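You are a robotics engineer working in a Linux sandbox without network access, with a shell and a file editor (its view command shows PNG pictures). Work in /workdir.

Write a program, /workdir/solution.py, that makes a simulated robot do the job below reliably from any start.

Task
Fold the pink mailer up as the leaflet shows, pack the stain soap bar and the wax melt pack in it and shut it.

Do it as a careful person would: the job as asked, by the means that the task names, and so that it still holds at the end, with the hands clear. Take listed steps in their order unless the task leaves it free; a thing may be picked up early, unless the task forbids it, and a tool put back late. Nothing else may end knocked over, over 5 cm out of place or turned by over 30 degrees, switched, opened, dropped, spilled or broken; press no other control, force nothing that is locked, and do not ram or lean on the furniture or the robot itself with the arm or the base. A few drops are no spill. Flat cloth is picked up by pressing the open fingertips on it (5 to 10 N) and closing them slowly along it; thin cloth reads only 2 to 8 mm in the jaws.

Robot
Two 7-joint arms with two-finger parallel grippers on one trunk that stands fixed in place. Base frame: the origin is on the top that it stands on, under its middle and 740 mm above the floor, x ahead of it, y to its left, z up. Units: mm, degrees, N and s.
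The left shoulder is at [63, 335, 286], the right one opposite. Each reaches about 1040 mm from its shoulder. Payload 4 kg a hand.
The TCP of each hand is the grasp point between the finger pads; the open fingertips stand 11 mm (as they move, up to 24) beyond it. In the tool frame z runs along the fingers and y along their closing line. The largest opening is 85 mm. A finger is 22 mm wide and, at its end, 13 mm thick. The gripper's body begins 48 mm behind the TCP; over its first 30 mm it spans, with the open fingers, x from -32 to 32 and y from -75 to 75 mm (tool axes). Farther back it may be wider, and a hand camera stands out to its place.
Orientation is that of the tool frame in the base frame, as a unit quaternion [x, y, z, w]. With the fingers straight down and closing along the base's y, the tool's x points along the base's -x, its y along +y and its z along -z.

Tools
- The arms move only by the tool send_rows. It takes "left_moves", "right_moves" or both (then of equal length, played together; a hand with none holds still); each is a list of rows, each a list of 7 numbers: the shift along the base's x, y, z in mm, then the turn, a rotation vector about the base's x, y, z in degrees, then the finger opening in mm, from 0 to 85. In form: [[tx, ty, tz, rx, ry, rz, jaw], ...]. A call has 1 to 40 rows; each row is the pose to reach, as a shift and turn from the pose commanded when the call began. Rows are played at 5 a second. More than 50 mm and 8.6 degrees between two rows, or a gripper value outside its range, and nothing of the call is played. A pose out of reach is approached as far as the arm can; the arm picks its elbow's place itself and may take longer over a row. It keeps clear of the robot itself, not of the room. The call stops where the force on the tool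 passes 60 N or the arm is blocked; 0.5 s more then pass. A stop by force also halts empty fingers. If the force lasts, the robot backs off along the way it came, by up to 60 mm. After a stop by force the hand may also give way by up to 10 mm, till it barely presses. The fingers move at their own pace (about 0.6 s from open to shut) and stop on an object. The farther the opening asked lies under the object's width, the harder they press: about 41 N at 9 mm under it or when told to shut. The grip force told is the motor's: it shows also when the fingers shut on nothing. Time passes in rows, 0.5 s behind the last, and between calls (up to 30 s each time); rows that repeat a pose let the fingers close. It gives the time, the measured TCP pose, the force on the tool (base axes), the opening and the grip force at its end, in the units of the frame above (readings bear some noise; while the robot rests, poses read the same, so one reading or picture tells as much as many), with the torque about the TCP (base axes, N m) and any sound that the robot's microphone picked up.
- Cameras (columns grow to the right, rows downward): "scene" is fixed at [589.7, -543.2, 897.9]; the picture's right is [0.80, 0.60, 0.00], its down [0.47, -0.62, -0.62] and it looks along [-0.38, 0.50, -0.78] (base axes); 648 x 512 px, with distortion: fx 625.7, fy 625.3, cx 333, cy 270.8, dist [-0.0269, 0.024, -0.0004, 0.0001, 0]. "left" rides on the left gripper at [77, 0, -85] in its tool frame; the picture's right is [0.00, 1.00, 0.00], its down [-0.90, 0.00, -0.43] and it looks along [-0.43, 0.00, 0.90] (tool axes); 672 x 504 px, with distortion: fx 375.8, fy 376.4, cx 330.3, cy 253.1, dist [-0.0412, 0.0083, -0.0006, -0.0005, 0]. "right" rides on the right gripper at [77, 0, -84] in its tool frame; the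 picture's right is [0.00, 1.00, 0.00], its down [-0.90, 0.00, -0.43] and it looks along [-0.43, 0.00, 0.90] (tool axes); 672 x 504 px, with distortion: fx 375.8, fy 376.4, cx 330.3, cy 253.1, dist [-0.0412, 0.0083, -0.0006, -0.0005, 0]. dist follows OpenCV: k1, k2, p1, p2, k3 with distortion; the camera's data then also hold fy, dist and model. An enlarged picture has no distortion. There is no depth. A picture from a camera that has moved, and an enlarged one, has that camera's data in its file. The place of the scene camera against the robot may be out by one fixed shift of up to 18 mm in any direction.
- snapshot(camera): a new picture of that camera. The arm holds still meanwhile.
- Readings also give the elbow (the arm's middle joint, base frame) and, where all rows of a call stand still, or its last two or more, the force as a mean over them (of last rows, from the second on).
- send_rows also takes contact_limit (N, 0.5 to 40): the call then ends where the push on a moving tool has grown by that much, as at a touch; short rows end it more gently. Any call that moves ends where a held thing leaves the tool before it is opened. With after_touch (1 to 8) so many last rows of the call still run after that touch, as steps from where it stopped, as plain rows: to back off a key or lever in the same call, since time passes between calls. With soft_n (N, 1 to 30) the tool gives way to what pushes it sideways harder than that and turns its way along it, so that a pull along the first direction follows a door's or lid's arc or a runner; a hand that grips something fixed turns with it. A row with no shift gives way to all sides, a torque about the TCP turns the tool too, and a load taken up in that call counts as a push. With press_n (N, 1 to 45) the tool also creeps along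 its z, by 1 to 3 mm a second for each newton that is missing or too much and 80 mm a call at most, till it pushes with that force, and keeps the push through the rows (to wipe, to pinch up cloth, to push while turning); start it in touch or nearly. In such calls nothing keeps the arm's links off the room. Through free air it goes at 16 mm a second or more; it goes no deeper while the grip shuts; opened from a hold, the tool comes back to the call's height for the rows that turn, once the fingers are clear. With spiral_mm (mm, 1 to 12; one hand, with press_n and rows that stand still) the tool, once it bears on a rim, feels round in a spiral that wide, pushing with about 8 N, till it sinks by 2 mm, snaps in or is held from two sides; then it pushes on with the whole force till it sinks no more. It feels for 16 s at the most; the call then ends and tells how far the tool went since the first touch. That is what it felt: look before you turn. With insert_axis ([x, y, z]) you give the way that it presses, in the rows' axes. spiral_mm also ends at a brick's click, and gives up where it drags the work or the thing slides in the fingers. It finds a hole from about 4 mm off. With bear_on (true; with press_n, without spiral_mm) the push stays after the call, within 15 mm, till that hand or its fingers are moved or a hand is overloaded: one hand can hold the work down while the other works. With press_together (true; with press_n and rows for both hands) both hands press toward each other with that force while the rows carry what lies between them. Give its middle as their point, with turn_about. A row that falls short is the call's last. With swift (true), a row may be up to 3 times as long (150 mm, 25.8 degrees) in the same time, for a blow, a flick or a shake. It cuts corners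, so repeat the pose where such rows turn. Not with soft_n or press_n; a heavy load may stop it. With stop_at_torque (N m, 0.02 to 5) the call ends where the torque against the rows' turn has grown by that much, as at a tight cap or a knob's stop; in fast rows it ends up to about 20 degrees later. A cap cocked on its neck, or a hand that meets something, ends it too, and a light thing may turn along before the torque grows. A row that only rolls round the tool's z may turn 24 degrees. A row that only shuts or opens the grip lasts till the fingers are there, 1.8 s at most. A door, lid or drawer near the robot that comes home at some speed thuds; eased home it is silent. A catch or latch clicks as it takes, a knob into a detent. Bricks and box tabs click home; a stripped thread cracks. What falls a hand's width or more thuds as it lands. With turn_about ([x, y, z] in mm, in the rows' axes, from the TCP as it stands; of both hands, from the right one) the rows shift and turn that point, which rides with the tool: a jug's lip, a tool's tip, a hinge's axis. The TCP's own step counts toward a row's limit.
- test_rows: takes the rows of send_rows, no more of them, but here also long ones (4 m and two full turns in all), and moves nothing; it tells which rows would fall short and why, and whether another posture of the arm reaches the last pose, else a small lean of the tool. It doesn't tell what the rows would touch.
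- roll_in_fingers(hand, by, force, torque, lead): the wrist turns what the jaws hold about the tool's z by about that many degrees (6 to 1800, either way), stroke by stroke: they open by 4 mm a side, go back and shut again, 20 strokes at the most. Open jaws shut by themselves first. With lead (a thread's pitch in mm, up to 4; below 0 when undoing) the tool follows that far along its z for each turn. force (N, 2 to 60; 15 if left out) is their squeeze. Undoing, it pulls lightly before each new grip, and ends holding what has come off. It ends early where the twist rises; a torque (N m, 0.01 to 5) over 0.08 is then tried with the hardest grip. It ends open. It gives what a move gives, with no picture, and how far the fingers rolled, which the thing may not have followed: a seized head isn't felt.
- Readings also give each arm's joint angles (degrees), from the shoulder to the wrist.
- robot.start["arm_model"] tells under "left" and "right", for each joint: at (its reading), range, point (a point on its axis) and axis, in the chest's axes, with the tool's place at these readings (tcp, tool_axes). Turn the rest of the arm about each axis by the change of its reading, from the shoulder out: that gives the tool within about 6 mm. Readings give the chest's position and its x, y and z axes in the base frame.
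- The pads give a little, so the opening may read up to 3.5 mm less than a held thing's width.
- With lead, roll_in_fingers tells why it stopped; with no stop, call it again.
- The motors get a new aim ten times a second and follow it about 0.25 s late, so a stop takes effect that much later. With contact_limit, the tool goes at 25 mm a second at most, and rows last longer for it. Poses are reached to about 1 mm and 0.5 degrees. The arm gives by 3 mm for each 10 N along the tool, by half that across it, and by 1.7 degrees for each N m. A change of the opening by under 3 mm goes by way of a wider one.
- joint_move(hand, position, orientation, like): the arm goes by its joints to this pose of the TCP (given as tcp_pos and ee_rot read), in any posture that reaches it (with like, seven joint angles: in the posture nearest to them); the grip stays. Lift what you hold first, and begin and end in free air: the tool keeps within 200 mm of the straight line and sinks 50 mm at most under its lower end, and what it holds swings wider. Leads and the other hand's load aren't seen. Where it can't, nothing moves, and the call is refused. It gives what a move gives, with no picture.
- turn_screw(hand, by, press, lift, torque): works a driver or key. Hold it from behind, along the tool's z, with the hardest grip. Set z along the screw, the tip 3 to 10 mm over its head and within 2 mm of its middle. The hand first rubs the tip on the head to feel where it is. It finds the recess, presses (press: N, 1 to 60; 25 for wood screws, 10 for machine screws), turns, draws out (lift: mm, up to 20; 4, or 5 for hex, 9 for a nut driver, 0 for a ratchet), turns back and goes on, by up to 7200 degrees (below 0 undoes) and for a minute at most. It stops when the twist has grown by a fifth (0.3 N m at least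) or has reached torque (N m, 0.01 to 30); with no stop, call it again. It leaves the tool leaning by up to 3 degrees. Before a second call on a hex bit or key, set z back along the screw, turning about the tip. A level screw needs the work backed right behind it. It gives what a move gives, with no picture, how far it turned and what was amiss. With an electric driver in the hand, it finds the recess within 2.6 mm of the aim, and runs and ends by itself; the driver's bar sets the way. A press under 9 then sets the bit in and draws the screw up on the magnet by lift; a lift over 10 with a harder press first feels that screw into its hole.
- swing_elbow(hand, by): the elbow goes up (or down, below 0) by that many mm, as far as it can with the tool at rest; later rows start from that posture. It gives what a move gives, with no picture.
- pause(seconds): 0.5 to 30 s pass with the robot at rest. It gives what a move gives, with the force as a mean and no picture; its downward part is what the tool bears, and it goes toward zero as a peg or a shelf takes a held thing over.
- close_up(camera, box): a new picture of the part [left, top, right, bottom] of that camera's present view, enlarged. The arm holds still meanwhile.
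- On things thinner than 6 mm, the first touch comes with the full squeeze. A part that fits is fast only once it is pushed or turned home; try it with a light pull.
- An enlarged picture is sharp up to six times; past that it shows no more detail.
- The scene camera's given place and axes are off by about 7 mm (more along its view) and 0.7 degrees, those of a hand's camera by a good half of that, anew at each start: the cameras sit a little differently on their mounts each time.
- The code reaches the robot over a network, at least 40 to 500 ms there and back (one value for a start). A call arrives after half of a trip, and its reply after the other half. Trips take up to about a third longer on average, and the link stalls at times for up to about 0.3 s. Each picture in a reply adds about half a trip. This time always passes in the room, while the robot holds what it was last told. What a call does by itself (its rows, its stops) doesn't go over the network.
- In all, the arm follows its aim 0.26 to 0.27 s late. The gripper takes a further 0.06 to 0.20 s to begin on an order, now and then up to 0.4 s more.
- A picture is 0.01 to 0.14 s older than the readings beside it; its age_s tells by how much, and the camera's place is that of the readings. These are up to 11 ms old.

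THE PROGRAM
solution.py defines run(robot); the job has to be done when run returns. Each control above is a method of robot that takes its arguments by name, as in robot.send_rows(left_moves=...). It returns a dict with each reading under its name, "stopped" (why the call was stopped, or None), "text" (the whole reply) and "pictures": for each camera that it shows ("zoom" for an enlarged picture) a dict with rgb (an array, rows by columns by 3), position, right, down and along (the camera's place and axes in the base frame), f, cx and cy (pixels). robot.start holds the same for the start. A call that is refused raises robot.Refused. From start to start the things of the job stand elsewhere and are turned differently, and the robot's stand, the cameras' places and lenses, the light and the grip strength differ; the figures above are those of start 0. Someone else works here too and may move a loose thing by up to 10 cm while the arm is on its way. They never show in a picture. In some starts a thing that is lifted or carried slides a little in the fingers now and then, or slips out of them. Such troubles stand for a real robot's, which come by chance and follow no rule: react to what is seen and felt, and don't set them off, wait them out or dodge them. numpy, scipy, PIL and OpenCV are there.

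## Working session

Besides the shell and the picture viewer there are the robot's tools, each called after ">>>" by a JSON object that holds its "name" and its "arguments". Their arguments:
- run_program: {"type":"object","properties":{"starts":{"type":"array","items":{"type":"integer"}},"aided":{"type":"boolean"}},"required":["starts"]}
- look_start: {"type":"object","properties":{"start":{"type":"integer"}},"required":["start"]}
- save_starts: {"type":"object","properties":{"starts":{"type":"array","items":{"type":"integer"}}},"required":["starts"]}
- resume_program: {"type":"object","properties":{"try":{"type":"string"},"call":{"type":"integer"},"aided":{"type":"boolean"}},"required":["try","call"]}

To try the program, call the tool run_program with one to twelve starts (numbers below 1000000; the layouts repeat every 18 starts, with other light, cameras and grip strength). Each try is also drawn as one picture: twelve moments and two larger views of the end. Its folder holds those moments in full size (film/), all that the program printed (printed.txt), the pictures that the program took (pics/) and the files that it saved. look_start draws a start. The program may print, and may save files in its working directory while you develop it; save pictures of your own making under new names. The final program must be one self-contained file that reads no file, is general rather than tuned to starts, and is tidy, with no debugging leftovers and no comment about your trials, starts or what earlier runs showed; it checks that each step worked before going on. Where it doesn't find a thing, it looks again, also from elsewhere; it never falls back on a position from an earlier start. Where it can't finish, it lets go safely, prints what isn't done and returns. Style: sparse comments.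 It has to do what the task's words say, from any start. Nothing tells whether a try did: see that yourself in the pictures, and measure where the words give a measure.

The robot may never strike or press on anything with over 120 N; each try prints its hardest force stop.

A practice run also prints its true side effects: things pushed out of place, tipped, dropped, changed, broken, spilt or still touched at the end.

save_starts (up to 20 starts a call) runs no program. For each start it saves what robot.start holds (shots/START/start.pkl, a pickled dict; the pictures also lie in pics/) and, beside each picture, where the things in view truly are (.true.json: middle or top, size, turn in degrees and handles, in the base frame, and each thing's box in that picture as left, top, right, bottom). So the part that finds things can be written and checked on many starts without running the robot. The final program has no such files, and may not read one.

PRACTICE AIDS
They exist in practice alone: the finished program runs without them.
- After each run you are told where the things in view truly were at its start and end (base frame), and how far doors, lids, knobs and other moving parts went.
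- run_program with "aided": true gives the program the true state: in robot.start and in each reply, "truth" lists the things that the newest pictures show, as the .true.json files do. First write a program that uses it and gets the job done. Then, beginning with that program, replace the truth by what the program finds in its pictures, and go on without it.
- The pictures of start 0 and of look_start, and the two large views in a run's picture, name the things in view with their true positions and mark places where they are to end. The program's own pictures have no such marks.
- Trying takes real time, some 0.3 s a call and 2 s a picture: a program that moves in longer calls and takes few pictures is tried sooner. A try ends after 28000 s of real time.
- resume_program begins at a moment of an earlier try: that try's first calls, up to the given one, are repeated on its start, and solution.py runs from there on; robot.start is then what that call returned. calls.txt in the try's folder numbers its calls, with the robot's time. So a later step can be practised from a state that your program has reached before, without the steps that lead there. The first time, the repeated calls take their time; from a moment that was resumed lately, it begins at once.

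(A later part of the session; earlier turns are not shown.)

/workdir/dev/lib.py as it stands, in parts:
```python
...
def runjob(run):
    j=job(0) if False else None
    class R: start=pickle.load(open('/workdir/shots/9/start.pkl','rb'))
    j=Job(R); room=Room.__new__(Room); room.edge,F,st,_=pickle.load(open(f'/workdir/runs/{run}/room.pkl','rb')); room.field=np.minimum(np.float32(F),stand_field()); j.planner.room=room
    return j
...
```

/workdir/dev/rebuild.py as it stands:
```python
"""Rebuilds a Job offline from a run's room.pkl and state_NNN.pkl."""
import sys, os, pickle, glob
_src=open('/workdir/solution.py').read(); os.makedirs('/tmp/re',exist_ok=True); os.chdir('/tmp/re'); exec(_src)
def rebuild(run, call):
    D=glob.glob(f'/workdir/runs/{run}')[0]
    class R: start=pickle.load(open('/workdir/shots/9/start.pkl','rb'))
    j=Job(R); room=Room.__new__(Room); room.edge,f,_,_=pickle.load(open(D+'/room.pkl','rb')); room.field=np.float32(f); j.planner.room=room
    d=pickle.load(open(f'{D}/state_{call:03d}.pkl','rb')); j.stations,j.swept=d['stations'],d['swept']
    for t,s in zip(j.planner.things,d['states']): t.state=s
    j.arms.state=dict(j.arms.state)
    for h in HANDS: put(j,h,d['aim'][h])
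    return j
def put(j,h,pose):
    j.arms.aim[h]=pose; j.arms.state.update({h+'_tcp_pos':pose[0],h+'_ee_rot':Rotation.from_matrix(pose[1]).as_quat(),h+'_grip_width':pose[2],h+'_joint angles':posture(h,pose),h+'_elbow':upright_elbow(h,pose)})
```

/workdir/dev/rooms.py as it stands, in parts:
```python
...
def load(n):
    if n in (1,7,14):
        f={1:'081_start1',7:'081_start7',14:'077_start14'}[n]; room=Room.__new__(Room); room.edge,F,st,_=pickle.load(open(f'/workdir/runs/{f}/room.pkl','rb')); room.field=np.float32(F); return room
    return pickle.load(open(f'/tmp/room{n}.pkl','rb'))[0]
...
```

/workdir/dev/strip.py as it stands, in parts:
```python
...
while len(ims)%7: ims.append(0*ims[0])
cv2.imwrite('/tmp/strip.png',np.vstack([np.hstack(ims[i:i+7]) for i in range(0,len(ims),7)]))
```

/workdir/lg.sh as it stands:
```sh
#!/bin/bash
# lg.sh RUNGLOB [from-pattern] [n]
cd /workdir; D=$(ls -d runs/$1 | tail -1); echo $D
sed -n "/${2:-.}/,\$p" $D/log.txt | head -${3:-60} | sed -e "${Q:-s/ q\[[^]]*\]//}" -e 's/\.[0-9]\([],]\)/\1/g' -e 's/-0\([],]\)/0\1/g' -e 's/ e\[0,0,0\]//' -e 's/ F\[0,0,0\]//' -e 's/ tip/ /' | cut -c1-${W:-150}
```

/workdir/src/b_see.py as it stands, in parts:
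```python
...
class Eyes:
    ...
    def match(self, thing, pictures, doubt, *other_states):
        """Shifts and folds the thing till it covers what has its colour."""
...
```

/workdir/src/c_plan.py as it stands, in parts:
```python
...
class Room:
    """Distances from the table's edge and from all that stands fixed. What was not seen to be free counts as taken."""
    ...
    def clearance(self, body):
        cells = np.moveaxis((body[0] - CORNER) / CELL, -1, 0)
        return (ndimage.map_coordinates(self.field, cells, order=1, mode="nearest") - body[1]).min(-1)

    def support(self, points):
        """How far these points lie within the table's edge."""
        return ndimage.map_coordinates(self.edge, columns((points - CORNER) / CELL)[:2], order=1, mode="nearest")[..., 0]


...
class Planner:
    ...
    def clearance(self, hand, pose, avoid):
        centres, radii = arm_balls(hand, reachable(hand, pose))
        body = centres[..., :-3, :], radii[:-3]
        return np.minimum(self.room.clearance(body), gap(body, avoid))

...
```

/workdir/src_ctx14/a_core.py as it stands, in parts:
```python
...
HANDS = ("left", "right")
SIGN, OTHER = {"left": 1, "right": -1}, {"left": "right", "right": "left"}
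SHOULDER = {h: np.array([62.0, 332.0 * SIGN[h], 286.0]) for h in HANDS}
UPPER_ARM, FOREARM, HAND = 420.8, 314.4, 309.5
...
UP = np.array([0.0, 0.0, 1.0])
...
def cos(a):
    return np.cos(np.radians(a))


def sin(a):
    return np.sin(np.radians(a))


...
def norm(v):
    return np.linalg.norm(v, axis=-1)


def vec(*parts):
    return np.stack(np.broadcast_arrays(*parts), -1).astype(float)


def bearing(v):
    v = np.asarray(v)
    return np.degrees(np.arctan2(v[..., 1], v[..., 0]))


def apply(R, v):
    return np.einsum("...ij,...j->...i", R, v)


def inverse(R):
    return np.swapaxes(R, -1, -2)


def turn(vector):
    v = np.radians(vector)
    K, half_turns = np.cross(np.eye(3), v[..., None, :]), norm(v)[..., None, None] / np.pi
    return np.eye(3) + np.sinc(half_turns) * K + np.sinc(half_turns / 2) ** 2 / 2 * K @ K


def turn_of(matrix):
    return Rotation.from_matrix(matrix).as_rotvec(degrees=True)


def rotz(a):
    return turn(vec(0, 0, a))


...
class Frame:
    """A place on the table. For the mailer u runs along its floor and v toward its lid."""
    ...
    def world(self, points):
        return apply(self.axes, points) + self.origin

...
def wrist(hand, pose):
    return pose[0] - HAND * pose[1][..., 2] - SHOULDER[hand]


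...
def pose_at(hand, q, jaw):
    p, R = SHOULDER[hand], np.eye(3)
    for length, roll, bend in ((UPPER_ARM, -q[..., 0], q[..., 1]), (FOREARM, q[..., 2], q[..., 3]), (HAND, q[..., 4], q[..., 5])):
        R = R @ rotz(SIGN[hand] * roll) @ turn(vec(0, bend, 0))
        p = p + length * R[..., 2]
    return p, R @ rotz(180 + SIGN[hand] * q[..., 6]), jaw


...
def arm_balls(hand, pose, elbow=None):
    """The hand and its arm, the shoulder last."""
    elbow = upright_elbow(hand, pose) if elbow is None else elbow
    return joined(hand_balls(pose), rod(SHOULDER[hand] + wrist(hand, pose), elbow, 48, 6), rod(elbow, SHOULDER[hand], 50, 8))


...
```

```bash
cd /workdir; cat > dev/leaf.py <<'E'
import sys,json,pickle,glob,numpy as np,cv2
exec(open('/workdir/src/a_core.py').read()); exec(open('/workdir/src/c_plan.py').read())
ims=[]
for run in sys.argv[1:]:
    n=int(run.split('start')[1])%18
    t=json.load(open(f'/workdir/shots/{n}/pics/000_scene.true.json')); t=t if isinstance(t,list) else t.get('things',t)
    L=[x for x in t if x['name']=='leaflet']
    if not L: print(run,'no leaflet'); continue
    L=L[0]; F=Frame(*L['centre'][:2],L['yaw'])
    room=Room.__new__(Room); room.edge,f,_,_=pickle.load(open(f'/workdir/runs/{run}/room.pkl','rb')); room.field=np.float32(f)
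    row=[]
    for u in (-200,-100,0,100,200):
        V,Z=np.meshgrid(np.arange(-200,200,2.),np.arange(400,0,-2.))
        c=room.clearance((F.world(vec(u,V,Z))[...,None,:],np.zeros(1)))
        im=np.where(c[...,None]<0,[60,60,200],[230,230,230]).astype(np.uint8)
        cv2.rectangle(im,(100-48,200-132),(100+48,199),(0,150,0)); cv2.putText(im,f'{run} u{u}',(2,12),0,0.35,(0,0,0)); row.append(im)
    U,Z=np.meshgrid(np.arange(-300,300,2.),np.arange(400,0,-2.))
    c=np.min([room.clearance((F.world(vec(U,v,Z))[...,None,:],np.zeros(1))) for v in range(-100,31,10)],0)
    im=np.where(c[...,None]<0,[60,60,200],[230,230,230]).astype(np.uint8); cv2.rectangle(im,(150-105,200-132),(150+105,199),(0,150,0)); row.append(im)
    ims.append(np.hstack(row))
cv2.imwrite('/tmp/strip.png',np.vstack(ims))
E
python3 dev/leaf.py 088_start17 088_start35 088_start6 088_start19 088_start43 088_start21
```

```text
088_start21 no leaflet
```

View /tmp/strip.png

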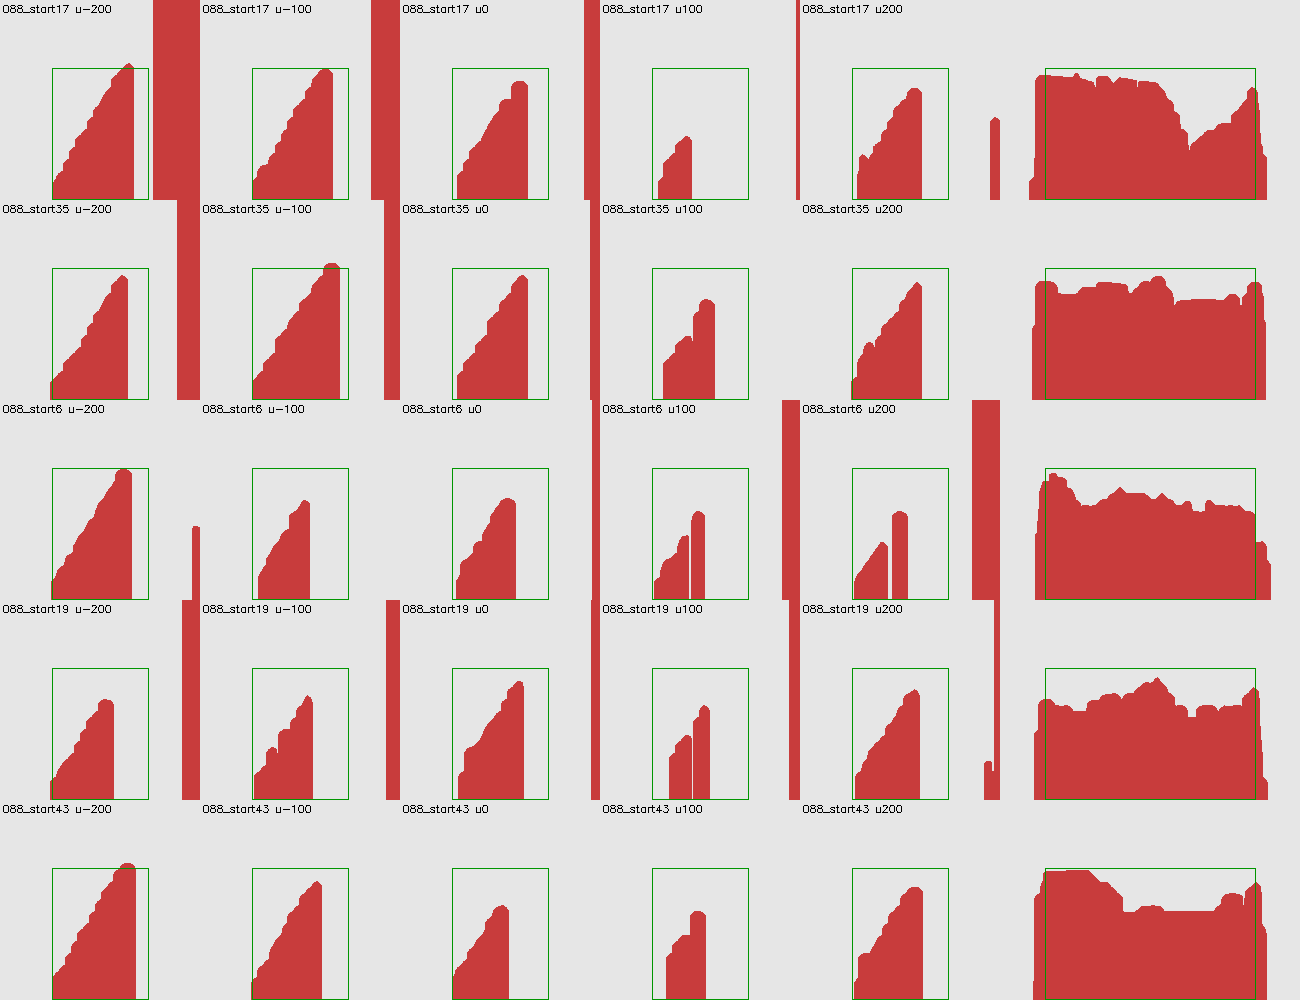

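```bash
cd /workdir; grep -n "leant" runs/088_*/log.txt runs/087_*/log.txt | cut -c1-200; Q="s/XX//" W=170 ./lg.sh 088_start6 "###### place_tray \['shut" 40; cat dev/rooms.py
```

```text
runs/088_start17/log.txt:558:    ['the right forearm leant on something, up to 5 N']
runs/088_start19/log.txt:506:    ['the right forearm leant on something, up to 4 N']
runs/088_start25/log.txt:554:    ['the right wrist leant on something, up to 59 N', 'hardest press of base, trunk or arm so far: 56 N', 'stopped in row 2 (right hand): the arm was blocked (hand on som
runs/088_start25/log.txt:557:    ['the right wrist leant on something, up to 6 N', 'hardest press of base, trunk or arm so far: 56 N']
runs/088_start25/log.txt:559:    ['the right wrist leant on something, up to 4 N', 'hardest press of base, trunk or arm so far: 56 N']
runs/088_start25/log.txt:561:    ['the right wrist leant on something, up to 6 N', 'hardest press of base, trunk or arm so far: 56 N']
runs/088_start25/log.txt:563:    ['the right wrist leant on something, up to 57 N', 'hardest press of base, trunk or arm so far: 56 N', 'stopped in row 2 (right hand): the arm was blocked (hand on som
runs/088_start25/log.txt:567:    ['the right wrist leant on something, up to 6 N', 'hardest press of base, trunk or arm so far: 56 N']
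runs/088_start25/log.txt:570:    ['the right wrist leant on something, up to 7 N', 'hardest press of base, trunk or arm so far: 56 N']
runs/088_start25/log.txt:572:    ['the right wrist leant on something, up to 6 N', 'hardest press of base, trunk or arm so far: 56 N']
runs/088_start25/log.txt:629:    ['the right wrist leant on something, up to 59 N', 'hardest press of base, trunk or arm so far: 59 N', 'stopped in row 3 (right hand): the arm was blocked (hand on som
runs/088_start6/log.txt:503:    ['the left upper arm leant on something, up to 49 N', 'hardest press of base, trunk or arm so far: 43 N', 'stopped in row 10 (left hand): the arm was blocked (upper arm
runs/088_start6/log.txt:531:    ['the left forearm leant on something, up to 4 N', 'hardest press of base, trunk or arm so far: 43 N']
runs/087_start33/log.txt:105:    ['the left forearm leant on something, up to 4 N']
runs/088_start6
###### place_tray ['shut'] 570
   route r True spare 68 16 16 rows 10 top 221 cpu 0.3
#571 t1176 r [-189,1,200] w0.0 q[-85,24,-45,112,-2,76,73] 
   elbow r t1180 [-53, 18, -2, 112, -13, 79, 90] 
#573 t1181 r [-169,-33,192] e[0,-2,0] w70.0 q[-48,16,-5,116,-15,71,90] 
#574 t1184 r [-29,-74,86] e[0,-1,2] w70.0 q[-4,18,-15,134,10,29,70] 
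   elbow r t1186 [6, 18, -3, 135, 2, 28, 78] 
#576 t1187 r [-30,-71,34] e[0,1,0] F[1,0,0] w70.0 q[7,26,-2,138,3,16,76] 
#577 t1190 r [-30,-59,29] e[0,0,1] F[0,0,3] w2.9 q[8,25,-2,140,4,15,76] 
  == #580 pink [258,-258,449] q0.97 s0.5 err[0,1] 0.7 tilt0 F=93/90
#581 t1195 r [-30,-59,29] e[0,0,1] F[0,0,5] w2.9 q[-9,28,2,131,-1,21,84] 
  == #584 pink [315,-337,433] q0.99 s0.6 err[0,1] -0.1 tilt0 
#585 t1200 r [-29,-58,42] e[0,-1,0] w85.1 q[-9,28,2,132,-1,20,84] 
#586 t1202 r [-29,-55,131] e[0,1,0] w85.1 q[-10,14,1,126,0,40,84] T=41 L=6
  == #589 pink [315,-338,433] q0.99 s0.5 err[0,1] -0.5 tilt0 F=91/90
  == #592 pink [315,-338,433] q0.99 s0.5 err[1,1] -0.4 tilt0 
###### shut [] 592
#593 t1211 l [165,61,167] e[-7,8,14] w50.0 q[15,43,-43,95,-14,41,8] 
    ['the left upper arm leant on something, up to 49 N', 'hardest press of base, trunk or arm so far: 43 N', 'stopped in row 10 (left hand): the arm was blocked (upper a
LETGO 593 the left hand did not get to its place (stopped in row 10 (left hand): the arm was blocked (upper ar ['shut', 'tuck_wings', 'travel', 'travel', 'require']
#594 t1213 l [168,61,171] w70.2 q[15,43,-43,95,-14,41,8] 
    ['hardest press of base, trunk or arm so far: 43 N']
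#595 t1215 l [192,54,202] w70.2 q[12,40,-44,93,-15,47,9] 
    ['hardest press of base, trunk or arm so far: 43 N']
#596 t1216 r [-29,-55,131] w85.1 q[-10,14,1,126,0,40,84] 
    ['hardest press of base, trunk or arm so far: 43 N']
#597 t1218 r [-23,-63,172] e[0,-1,0] F[0,-1,0] w84.9 q[-10,10,0,122,0,48,84] T=32 L=2
    ['hardest press of base, trunk or arm so far: 43 N']
  == #600 pink [308,-339,430] q0.99 s0.4 err[0,2] -0.1 tilt0 B=91/91 L=5/2 T=65/32
###### shut [] 600
#601 t1222 l [192,59,202] w70.2 q[12,40,-44,93,-15,47,9] 
    ['hardest press of base, trunk or arm so far: 43 N']
   elbow l t1225 [37, 32, -3, 94, -45, 58, 33] 
#603 t1226 l [171,53,153] F[1,0,0] w50.1 q[36,38,-5,95,-50,54,44] 
    ['hardest press of base, trunk or arm so far: 43 N']
   route r True spare 13 13 68 rows 12 top 227 cpu 0.5
#604 t1230 r [-147,-10,209] e[2,0,0] w50.1 q[-45,18,20,112,-23,81,98] T=36 L=6
    ['hardest press of base, trunk or arm so far: 43 N']
   elbow r t1232 [-60, 18, 1, 110, -19, 79, 92] 
#606 t1234 r [-168,55,153] e[1,0,0] w50.1 q[-68,29,6,116,-18,76,96] 
exec(open('/workdir/dev/rebuild.py').read())
def load(n):
    if n in (1,7,14):
        f={1:'081_start1',7:'081_start7',14:'077_start14'}[n]; room=Room.__new__(Room); room.edge,F,st,_=pickle.load(open(f'/workdir/runs/{f}/room.pkl','rb')); room.field=np.float32(F); return room
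    return pickle.load(open(f'/tmp/room{n}.pkl','rb'))[0]
def job(n):
    class R: start=pickle.load(open(f'/workdir/shots/{n}/start.pkl','rb'))
    j=Job(R); j.planner.room=load(n); return j
def fk(h,q):
    s=SIGN[h]; R=rotz(-s*q[0])@turn([0,q[1],0]); e=SHOULDER[h]+UPPER_ARM*R[:,2]; R=R@rotz(s*q[2])@turn([0,q[3],0]); w=e+FOREARM*R[:,2]; R=R@rotz(s*q[4])@turn([0,q[5],0])@rotz(s*q[6]+180)
    return (w+HAND*R[:,2],R,0.),e
```

```bash
cd /workdir; grep -n " l \| l t" runs/088_start6/log.txt | sed -n '/#55[0-9] /,/#593/p' | tail -5 | cut -c1-150; sed -n 503p runs/088_start6/log.txt; sed -n 528,531p runs/088_start6/log.txt | cut -c1-170; sed -n 504,506p runs/088_start19/log.txt | cut -c1-170; sed -n 103,105p runs/087_start33/log.txt | cut -c1-170; ls runs/088_start6/pics | grep scene.png | tail -5
```

```text
    ['the left upper arm leant on something, up to 49 N', 'hardest press of base, trunk or arm so far: 43 N', 'stopped in row 10 (left hand): the arm was blocked (upper arm on something outside); the commanded pose is now the measured one']
    ['hardest press of base, trunk or arm so far: 43 N']
#608 t1241 l tip[84,-1,107] e[0.3,0.1,-0.4] F[0.9,0.7,1.7] w50.1 q[38,80,-7,30,-50,98,-2] rw=88 lw=88 L=50
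#608 t1241 r tip[-88,1,108] e[0.0,-0.3,0.8] F[0.4,-0.3,0.6] w50.1 q[-43,55,5,96,-20,93,54] 
    ['the left forearm leant on something, up to 4 N', 'hardest press of base, trunk or arm so far: 43 N']
#587 t1010 r tip[-44,79,181] e[-0.3,-1.7,3.4] F[-2.3,-1.9,5.2] w2.9 q[36,56,-9,83,-56,84,-126] T=91 L=-16 B=85
#588 t1012 r tip[-44,-17,177] e[-0.6,2.3,2.5] F[-0.7,4.3,6.3] w3.0 q[30,66,-8,63,-54,99,-132] rt=95 T=51 L=23 B=91
    ['the right forearm leant on something, up to 4 N']
  == #123 pink [218,-235,76] q0.99 s0.5 err[0.7,-0.4] -0.0 tilt0 
#124 t257 l tip[49,-140,15] e[-0.3,1.2,0.6] F[0.4,-0.5,0.4] w0.2 q[69,59,18,62,-18,61,-37] 
    ['the left forearm leant on something, up to 4 N']
620_scene.png
623_scene.png
631_scene.png
642_scene.png
666_scene.png
```

View /workdir/runs/088_start6/film.png

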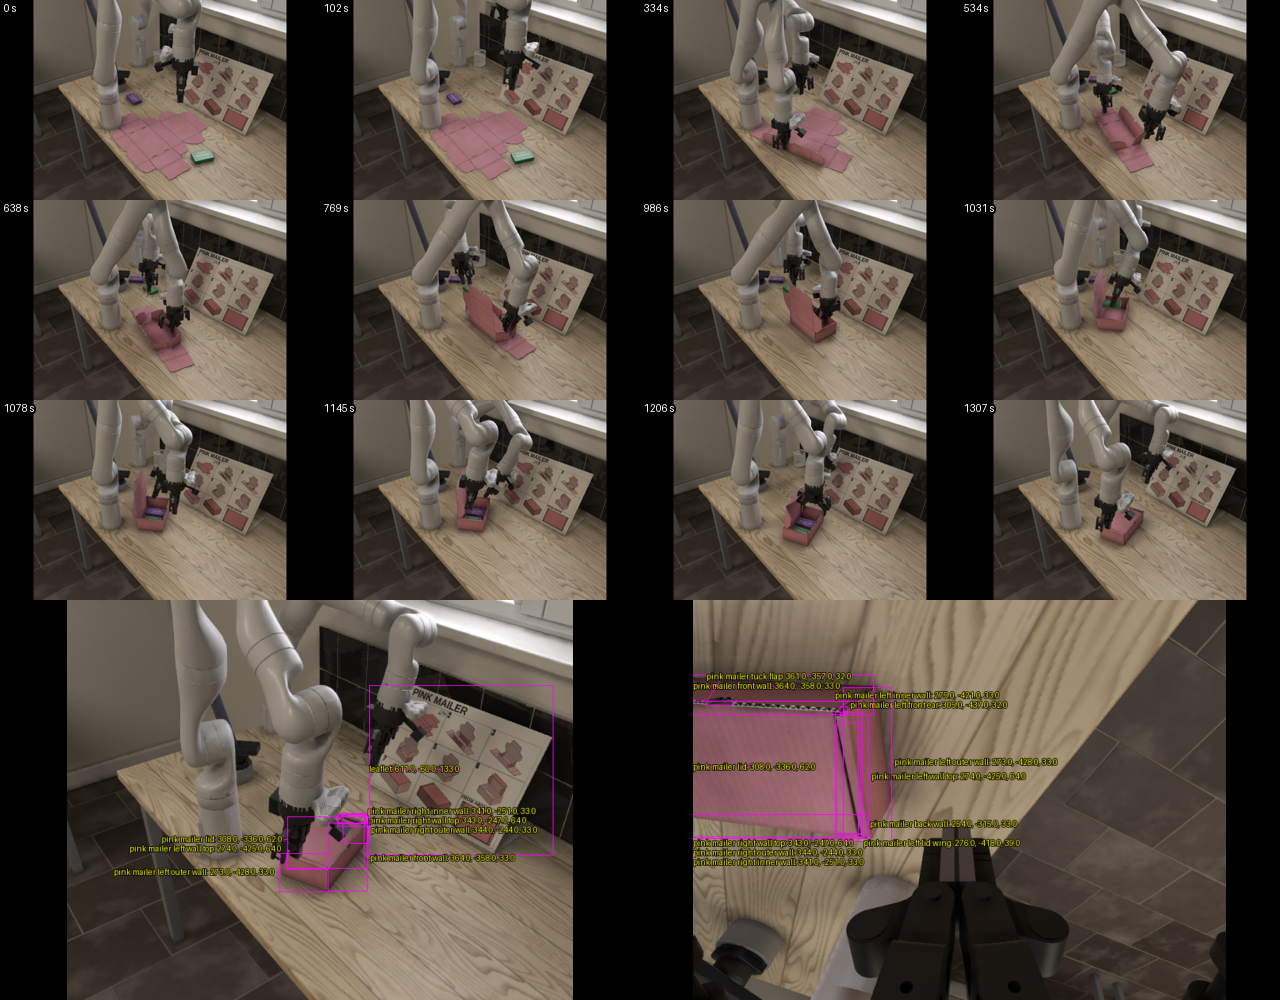

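```bash
cd /workdir; grep -n "l tip" runs/088_start6/log.txt | tail -22 | head -6 | cut -c1-150; cat > dev/drift.py <<'E'
import re,glob,numpy as np
exec(open('/workdir/src/a_core.py').read())
pairs=[]
for f in glob.glob('/workdir/runs/088_*/log.txt')+glob.glob('/workdir/runs/087_*/log.txt'):
    last={}; routed=False
    for l in open(f):
        if 'route' in l: routed=True
        m=re.match(r'#(\d+) t(\d+) ([lr]) .*q\[([^]]*)\]',l); e=re.match(r'\s+elbow ([lr]) t(\d+) \[([^]]*)\]',l)
        if e: last[e[1]]=np.array(eval(e[3]),float); continue
        if not m: continue
        q=np.array(eval(m[4]),float); h=m[3]
        if h in last and not routed:
            H='left' if h=='l' else 'right'; a,b=pose_at(H,last[h],0),pose_at(H,q,0)
            if 25<norm(a[0]-b[0])+3*norm(turn_of(a[1]@b[1].T))<400 and norm(turn_of(a[1]@b[1].T))<60: pairs.append((H,last[h],q))
        last[h]=q; routed=False
print(len(pairs))
rng=np.random.default_rng(0); pairs=[pairs[k] for k in rng.permutation(len(pairs))[:900]]
def sim(H,qa,qb,W,n=8):
    a,b=pose_at(H,qa,0),pose_at(H,qb,0); tw=turn_of(b[1]@inverse(a[1])); q=qa.copy()
    for k in list(range(1,n+1))+[n]:
        goal=a[0]+(b[0]-a[0])*k/n, turn(tw*k/n)@a[1]
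        P=pose_at(H,q,0); Q=pose_at(H,q[:,None]+np.eye(7)*0.1,0)
        J=np.concatenate([Q[0]-P[0][:,None],turn_of((Q[1]@inverse(P[1])[:,None]).reshape(-1,3,3)).reshape(-1,7,3)],-1)/0.1
        err=np.concatenate([goal[0]-P[0],turn_of(goal[1]@inverse(P[1]))],-1)
        Jw=inverse(J)*W
        q=q+W*apply(np.linalg.pinv(Jw,1e-4),err)
    return q
D={H:(np.array([p[1] for p in pairs if p[0]==H]),np.array([p[2] for p in pairs if p[0]==H])) for H in HANDS}
def res(W): return np.concatenate([sim(H,*D[H],W)[:,2]-D[H][1][:,2] for H in HANDS])
obs=np.concatenate([D[H][1][:,2]-D[H][0][:,2] for H in HANDS]); q30=np.concatenate([D[H][0][:,2] for H in HANDS])
r=res(np.ones(7)); print('obs rms',obs.std(),'res',r.std(),np.median(abs(r)),np.percentile(abs(r),[90,97]), 'corr with q3',np.polyfit(q30,r,1))
big=abs(obs)>10; print(big.sum(), r[big].std(), np.median(abs(r[big])))
from scipy.optimize import least_squares
o=least_squares(lambda x: res(np.r_[1,np.exp(x)]),np.zeros(6),loss='soft_l1',max_nfev=12); W=np.r_[1,np.exp(o.x)]; r=res(W); print(W.round(2),r.std(),np.median(abs(r)),np.percentile(abs(r),[90,97]), r[big].std())
E
python3 dev/drift.py
```

```text
459:#540 t1117 l tip[95,-33,79] e[-0.7,0.9,-0.7] F[-1.0,-0.1,-0.1] w0.0 q[40,56,-19,67,-12,73,-45] 
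460:#541 t1119 l tip[93,-34,71] e[-1.8,-0.1,8.9] F[3.2,2.8,15.4] w0.0 q[40,57,-19,67,-12,72,-44] 
461:#542 t1120 l tip[93,-33,70] e[-1.8,-0.2,8.7] F[5.8,2.9,23.0] w0.0 q[40,57,-19,67,-12,72,-44] 
462:#543 t1122 l tip[94,-34,70] e[-3.6,-2.2,0.1] F[-0.1,-1.0,23.5] w0.0 q[39,56,-20,68,-12,70,-44] 
482:#566 t1170 l tip[94,-34,119] e[4.2,3.2,-15.6] F[0.9,-0.1,1.2] w0.0 q[40,53,-19,65,-13,77,-47] 
483:#567 t1172 l tip[171,-45,119] e[0.6,-0.9,-0.7] F[0.2,0.1,-0.2] w0.0 q[35,42,-18,85,-10,64,-42] 
3481
obs rms 9.082410350660103 res 2.9412690744676913 0.48218256826290107 [2.44406185 5.70935103] corr with q3 [0.0011818  0.20888071]
146 6.370670510797208 0.9502270732277331
[ 1.    0.98  0.95 38.23  0.94  0.98  0.96] 2.4583990247828766 0.4563396840227809 [2.30176584 5.58926868] 4.966953916928959
```

```bash
cd /workdir; sed -n '540,575p;600,632p' runs/088_start25/log.txt | grep -v "^    \['hardest\|route" | sed -e 's/\.[0-9]\([],]\)/\1/g' -e 's/-0\([],]\)/0\1/g' -e 's/ e\[0,0,0\]//' -e 's/ F\[0,0,0\]//' -e 's/ tip/ /' -e "s/, 'hardest.*//" | cut -c1-130 | head -44
```

```text
#622 t1153 l [20,71,45] F[0,2,0] w85.2 q[77,49,-3,80,13,52,78] 
#623 t1154 l [20,71,45] e[0,-5,-63] F[1,1,0] w85.2 q[77,49,-3,80,13,52,78] 
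    ['left hand out of reach, approached as far as the arm can: row 1 (row 1: the arm would meet the other arm; short by 13.0 mm a
#624 t1156 r [-12,-34,91] e[0,1,-1] w56.3 q[22,45,26,103,-29,81,-61] T=105
#625 t1157 r [-27,-56,121] e[0,1,-1] w56.3 q[21,43,27,97,-27,87,-63] 
  == #628 pink [287,-210,102] q0.91 s0.7 err[0,-1] -1.5 tilt0 B=89/91 L=66/66 T=6/105
###### shut [] 628
#629 t1160 l [20,72,53] e[-164,30,-105] w85.2 q[77,48,-4,80,13,53,78] 
    ['left hand out of reach, approached as far as the arm can: row 1 (row 1: the arm would meet the other arm; short by 35.0 mm a
#630 t1166 l [172,46,155] e[0,0,1] w50.2 q[-6,42,-81,142,-60,-22,26] 
#631 t1168 r [-26,-40,147] e[1,14,-29] w56.3 q[21,42,28,97,-26,92,-66] 
    ['the right wrist leant on something, up to 59 N'
LETGO 631 the right hand did not get to its place (stopped in row 2 (right hand): the arm was blocked (hand on ['shut', 'tuck_wing
#632 t1170 l [174,45,159] w70.3 q[-6,42,-81,142,-60,-22,26] 
    ['the right wrist leant on something, up to 6 N'
#633 t1171 l [201,37,188] e[1,0,0] w70.3 q[-20,28,-83,142,-66,-4,32] 
    ['the right wrist leant on something, up to 4 N'
#634 t1173 r [-28,-43,151] w76.5 q[21,42,28,97,-25,92,-66] 
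    ['the right wrist leant on something, up to 6 N'
#635 t1174 r [-27,-39,156] e[16,27,-24] w76.5 q[21,42,28,97,-25,93,-66] 
    ['the right wrist leant on something, up to 57 N'
  == #638 pink [285,-211,104] q0.90 s0.4 err[0,1] 0.1 tilt0 B=89/91 L=123/66 T=46/105
###### shut [] 638
#639 t1177 l [201,38,188] w70.3 q[-20,28,-83,142,-66,-4,32] 
    ['the right wrist leant on something, up to 6 N'
   elbow l t1181 [39, 6, -4, 144, -90, 29, 57] 
#641 t1183 l [169,53,154] w50.2 q[53,14,2,145,-116,28,76] 
    ['the right wrist leant on something, up to 7 N'
#642 t1184 r [-27,-39,156] w76.5 q[21,42,28,97,-25,93,-66] 
    ['the right wrist leant on something, up to 6 N'
   elbow r t1186 [4, 40, 1, 96, -16, 88, -80] 
#644 t1190 r [-169,53,154] F[0,0,1] w50.2 q[-62,35,-34,111,-4,74,74] 
#658 t1221 l [22,73,44] e[1,0,0] F[0,-1,0] w85.1 q[77,49,-3,81,14,51,78] 
#659 t1223 r [-11,-27,114] w55.7 q[14,19,18,130,-36,48,-45] 
#660 t1225 r [-11,-19,113] w34.3 q[18,28,20,118,-28,64,-59] 
#661 t1227 r [-11,-31,88] F[1,0,2] w34.3 q[18,43,20,103,-26,78,-66] L=86 T=93
#662 t1228 l [22,75,66] e[-41,64,-58] w85.1 q[77,47,-4,80,14,54,79] 
    ['left hand out of reach, approached as far as the arm can: row 2 (row 2: the arm would meet the other arm; short by 19.0 mm a
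LETGO 662 the left hand was stopped (out of reach) ['shut', 'tuck_flap', 'move', 'require']
#663 t1229 l [22,75,66] w85.1 q[77,47,-4,80,14,54,79] 
#664 t1232 l [22,77,79] e[0,-3,-30] w85.1 q[96,48,30,81,-17,56,101] 
    ['left hand out of reach, approached as far as the arm can: row 2 (row 2: the arm would meet the other arm; short by 13.0 mm a
#665 t1233 r [-13,-34,90] e[0,-1,0] F[0,0,-1] w54.5 q[16,43,18,103,-26,78,-67] L=88
#666 t1234 r [-28,-53,121] w54.5 q[15,41,19,98,-24,84,-68] 
```

View /workdir/runs/088_start25/film.png

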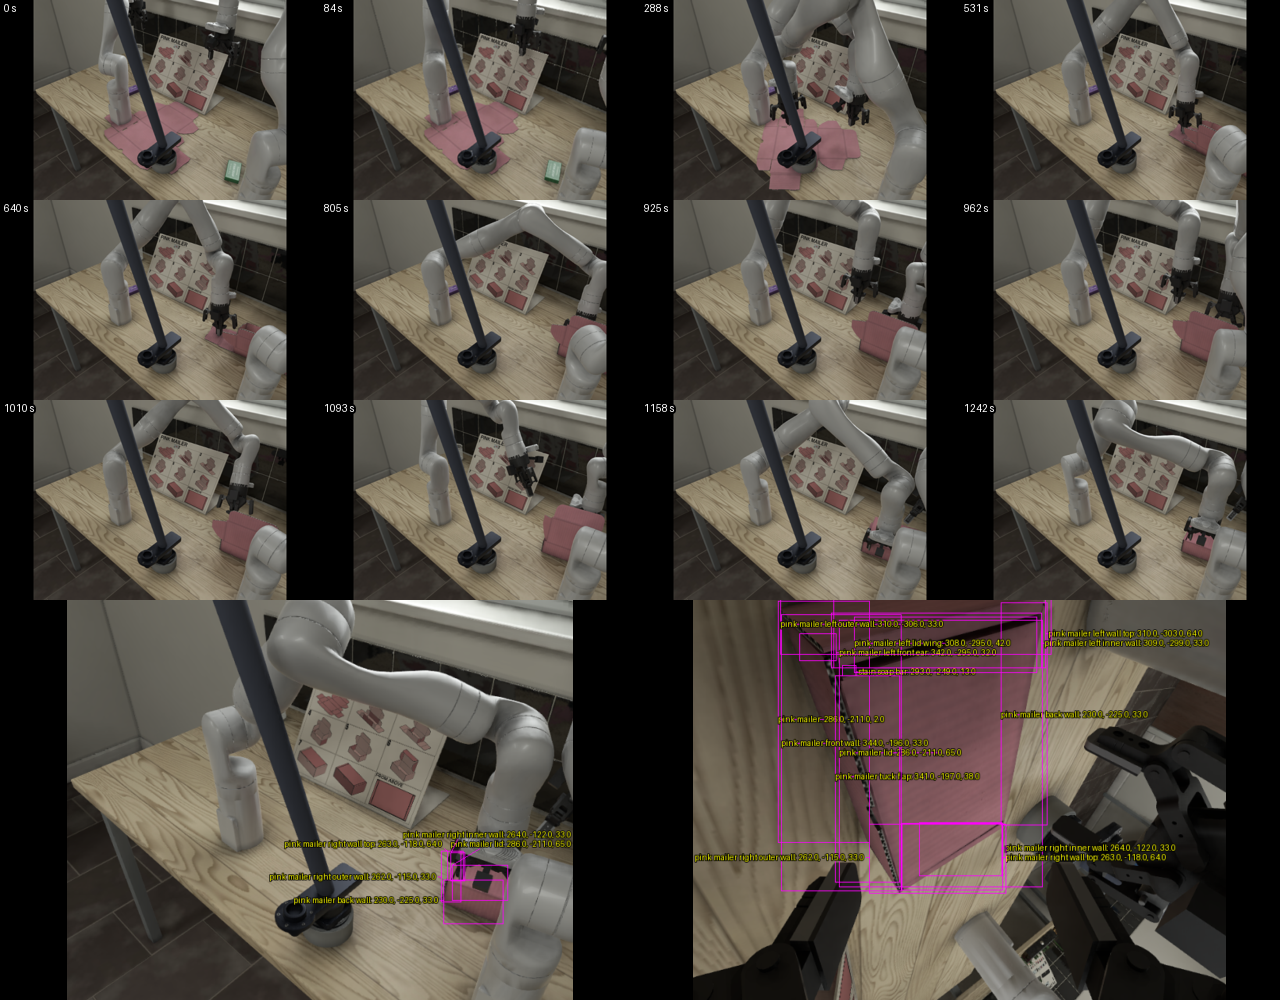

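```bash
cd /workdir; cat > /tmp/s.py <<'E'
import sys,json,pickle,glob,numpy as np,cv2
exec(open('/workdir/src/a_core.py').read()); exec(open('/workdir/src/c_plan.py').read())
def R_(run):
    room=Room.__new__(Room); room.edge,f,_,_=pickle.load(open(f'/workdir/runs/{run}/room.pkl','rb')); room.field=np.float32(f); return room
def elbow(h,q): return SHOULDER[h]+UPPER_ARM*(rotz(SIGN[h]*-q[0]) @ turn(vec(0,q[1],0)))[:,2]
for run,h,q in (('088_start25','right',[21,42,28,97,-26,92,-66]),('088_start25','right',[21,43,27,97,-27,87,-63]),('088_start6','left',[15,43,-43,95,-14,41,8]),('087_start33','left',[69,59,18,62,-18,61,-37])):
    q=np.array(q,float); P=pose_at(h,q,0); b=arm_balls(h,P,elbow(h,q)); r=R_(run); c=r.clearance((b[0][:,None],b[1][:,None]))[:-3]
    print(run,'wrist',(SHOULDER[h]+wrist(h,P)).round(),'elbow',elbow(h,q).round(),'min',c.min().round(),c.argmin(),b[0][c.argmin()].round(), 'table',r.support(b[0][c.argmin()][None]).round())
ims=[]
for run,o,d in (('088_start25',(0,-230),0),('088_start43',(0,-230),0),('088_start25',(0,-450),0),('088_start17',(100,300),-7),('088_start6',(150,50),52),('088_start24',(150,50),52)):
    r=R_(run); X,Z=np.meshgrid(np.arange(0,800,2.),np.arange(800,-20,-2.)); pts=vec(o[0]+X*cos(d),o[1]+X*sin(d),Z)
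    c=r.clearance((pts[...,None,:],np.zeros(1))); im=np.where(c[...,None]<0,[60,60,200],[230,230,230]).astype(np.uint8)
    im[(Z<0)&(r.support(pts)>0)]=(0,150,0); cv2.putText(im,run,(2,12),0,0.4,(0,0,0)); im[::50]//=2; im[:,::50]//=2; ims.append(im)
cv2.imwrite('/tmp/strip.png',np.vstack([np.hstack(ims[:3]),np.hstack(ims[3:])]))
E
python3 /tmp/s.py
```

```text
088_start25 wrist [ 545. -304.  386.] elbow [ 325. -231.  599.] min 68.0 25 [ 175. -289.  420.] table [215.]
088_start25 wrist [ 546. -298.  376.] elbow [ 330. -229.  594.] min 68.0 25 [ 177. -288.  418.] table [217.]
088_start6 wrist [428.  13. 417.] elbow [339. 258. 594.] min 38.0 21 [339. 258. 594.] table [93.]
087_start33 wrist [ 365. -219.  352.] elbow [191.  -5. 503.] min 68.0 25 [117. 188. 379.] table [182.]
```

View /tmp/strip.png

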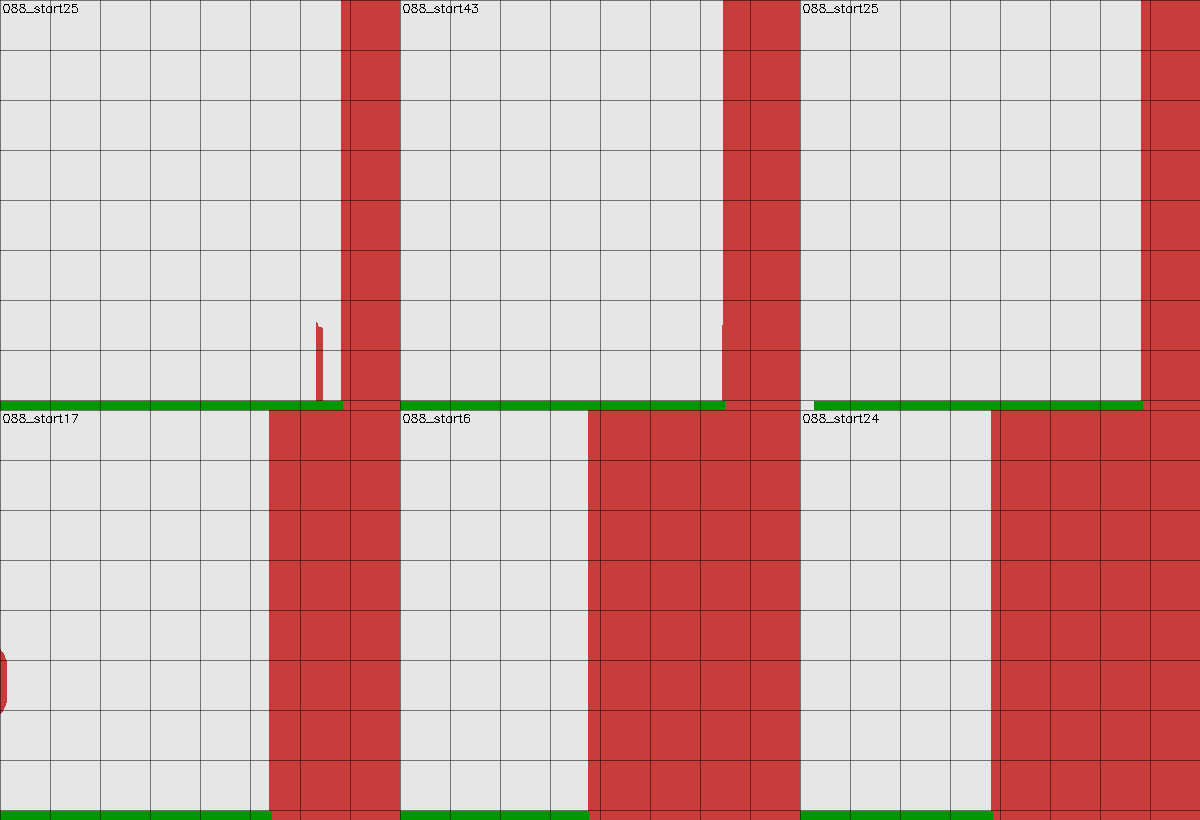

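```bash
cd /workdir; python3 - <<'E'
import cv2,numpy as np
ims=[cv2.imread(f)[:500,:640] for f in ('runs/088_start6/pics/631_scene.png','shots/17/pics/000_scene.png','shots/7/pics/000_scene.png','shots/14/pics/000_scene.png')]
cv2.imwrite('/tmp/strip.png',np.vstack([np.hstack(ims[:2]),np.hstack(ims[2:])]))
E
```

```text
(no output)
```

View /tmp/strip.png

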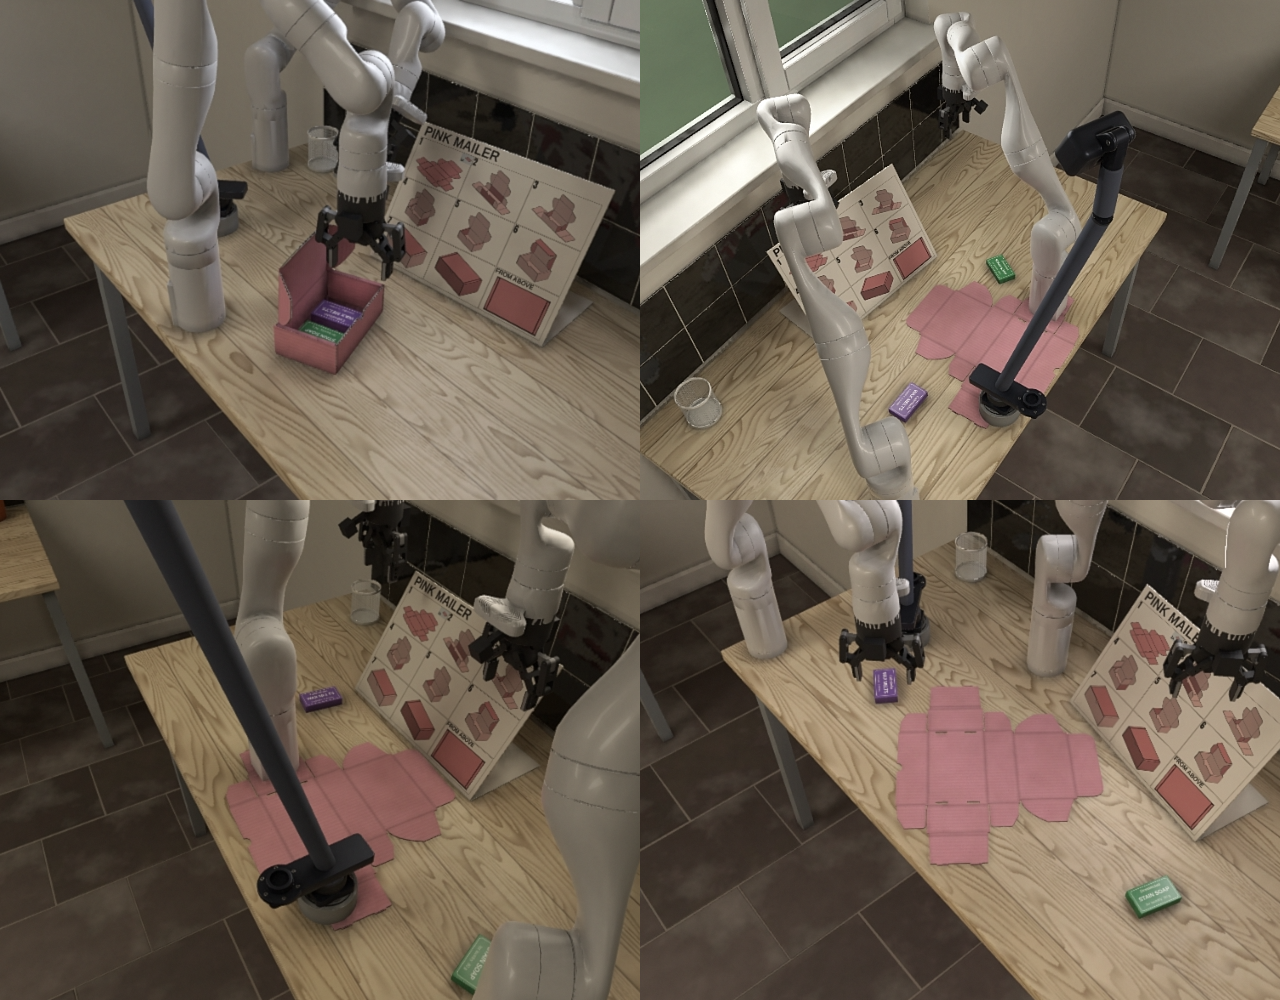

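```bash
cd /workdir; python3 - <<'E'
import cv2,numpy as np
a=cv2.imread('runs/088_start6/pics/631_scene.png')[0:330,318:648]; b=cv2.imread('shots/17/pics/000_scene.png')[0:450,0:330]
a=cv2.resize(a,None,fx=2,fy=2,interpolation=cv2.INTER_CUBIC); b=cv2.resize(b,None,fx=2,fy=2,interpolation=cv2.INTER_CUBIC)
im=np.zeros((900,1320,3),np.uint8); im[:660,:660]=a; im[:,660:]=b
cv2.imwrite('/tmp/strip.png',im)
E
cat shots/17/pics/000_scene.json | tr -d ' \n' | cut -c1-500; ls runs/088_start6/pics | grep "631\|000"
```

```text
{"position":[-402.5,727.3,1445.3],"right":[-0.8374,-0.5466,0.0],"down":[-0.4135,0.6335,-0.654],"along":[0.3575,-0.5476,-0.7565],"f":694.1,"cx":333.0,"cy":270.8,"fy":693.7,"dist":[-0.0269,0.024,-0.0004,0.0001,0],"model":"radial","age_s":0.118}
000_left.json
000_left.png
000_right.json
000_right.png
000_scene.json
000_scene.png
631_scene.json
631_scene.png
```

View /tmp/strip.png

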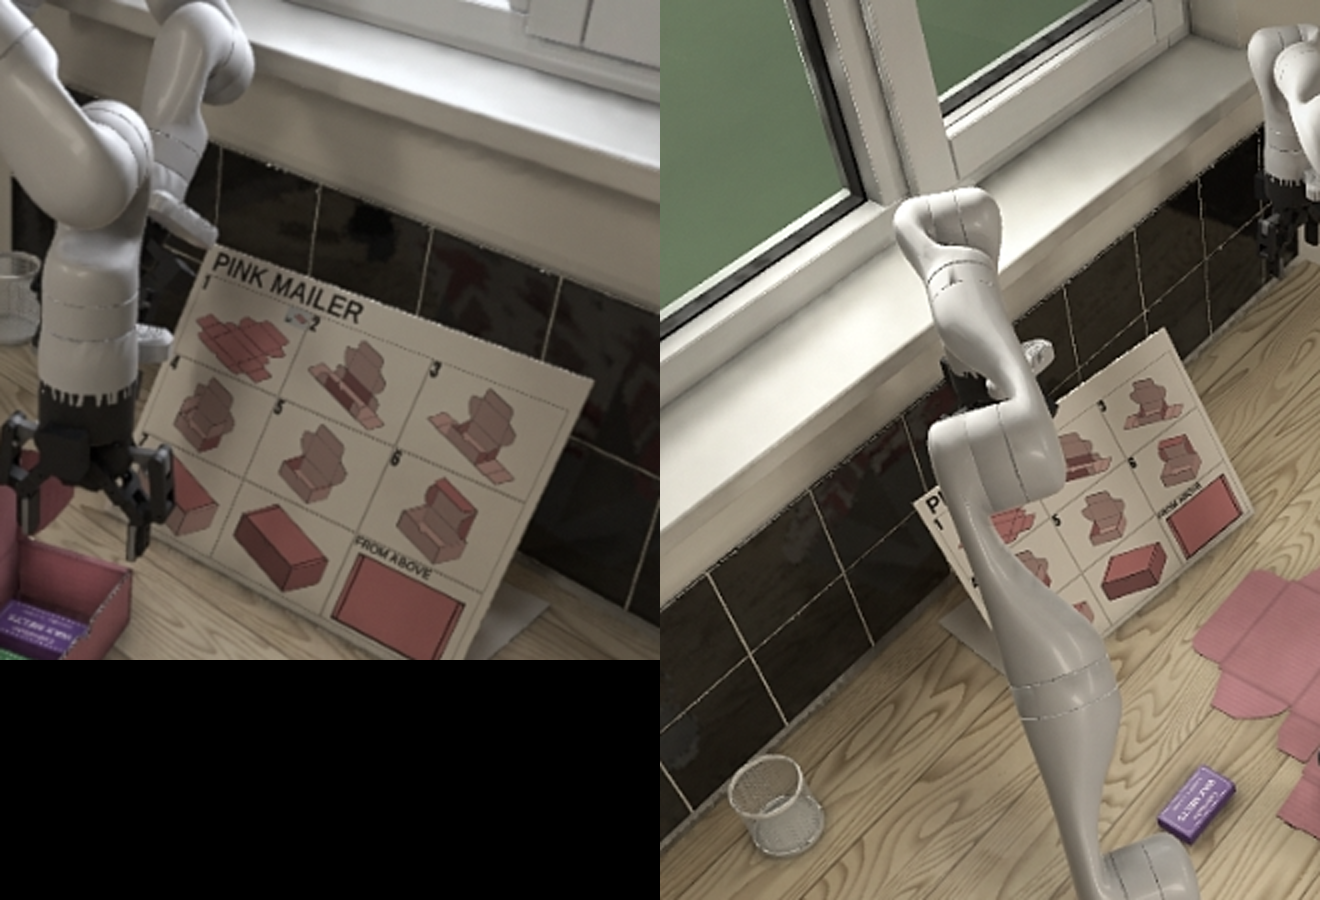

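```bash
cd /workdir; cat > /tmp/s.py <<'E'
import json,numpy as np,cv2,pickle
exec(open('/workdir/src/a_core.py').read()); exec(open('/workdir/src/c_plan.py').read())
def rays(f,px):
    c=json.load(open(f)); K=np.array([[c['f'],0,c['cx']],[0,c['fy'],c['cy']],[0,0,1]]); u=cv2.undistortPoints(np.array(px,float)[:,None],K,np.array(c['dist']))[:,0]
    return np.array(c['position']), np.c_[u,np.ones(len(u))]@np.array([c['right'],c['down'],c['along']])
out=[]
for run,f,conv,foot,lines,yaw in (('088_start6','runs/088_start6/pics/631_scene.json',lambda p:[(x/2+318,y/2) for x,y in p],[(660,632),(520,565)],[[(255,15),(660,170)],[(220,148),(660,312)],[(255,45),(660,203)]],None),
   ('088_start17','shots/17/pics/000_scene.json',lambda p:[((x-660)/2,y/2) for x,y in p],[(660,850),(950,590),(1300,262)],[[(660,530),(925,322),(1250,90)],[(660,608),(940,385),(1260,125)]],None)):
    o,d=rays(f,conv(foot)); P=o+d*(-o[2]/d[:,2:]); t=(P[-1]-P[0])/norm(P[-1]-P[0])
    oo,dd=rays(f,conv(lines[1])); n_=np.cross(dd[0],dd[-1]); t=np.cross(n_,UP); t/=norm(t)
    n=np.cross(t,UP); n*=np.sign(n@(o-P[0])); w=(P@n).mean()
    room=Room.__new__(Room); room.edge,F,_,_=pickle.load(open(f'runs/{run}/room.pkl','rb')); room.field=np.float32(F)
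    print(P.round(), bearing(-n).round(1), (P@n).round(), 'support at foot',room.support(P[:,None]).round().ravel(),'cam d,z',(o@n-w).round(),o[2])
    L=[]
    for l in lines:
        o,d=rays(f,conv(l)); s=d[:,2]/(d@n); L.append((o@n-w,o[2],s.mean())); print('  slope',s.round(3),'z at wall',(o[2]-s*(o@n-w)).round())
    out.append(L)
for k in (0,1):
    (d1,z1,s1),(d2,z2,s2)=out[0][k],out[1][k]; d=((z2-s2*d2)-(z1-s1*d1))/(s1-s2); print('d',round(d),'z',round(z1+s1*(d-d1)))
E
python3 /tmp/s.py
```

```text
[[ 904. -219.   -0.]
 [ 788. -123.    0.]] 45.7 [-474. -462.] support at foot [-38.  20.] cam d,z 1110.0 823.2
  slope [0.332 0.362] z at wall [455. 422.]
  slope [0.467 0.467] z at wall [305. 305.]
  slope [0.359 0.385] z at wall [425. 396.]
[[ 669.  500.    0.]
 [ 655.   28.    0.]
 [ 654. -812.    0.]] -0.5 [-664. -655. -661.] support at foot [-131.   14. -166.] cam d,z 1069.0 1445.3
  slope [0.979 0.974 0.997] z at wall [399. 404. 380.]
  slope [1.06  1.063 1.06 ] z at wall [312. 308. 312.]
d 70 z 463
d -10 z 300
```

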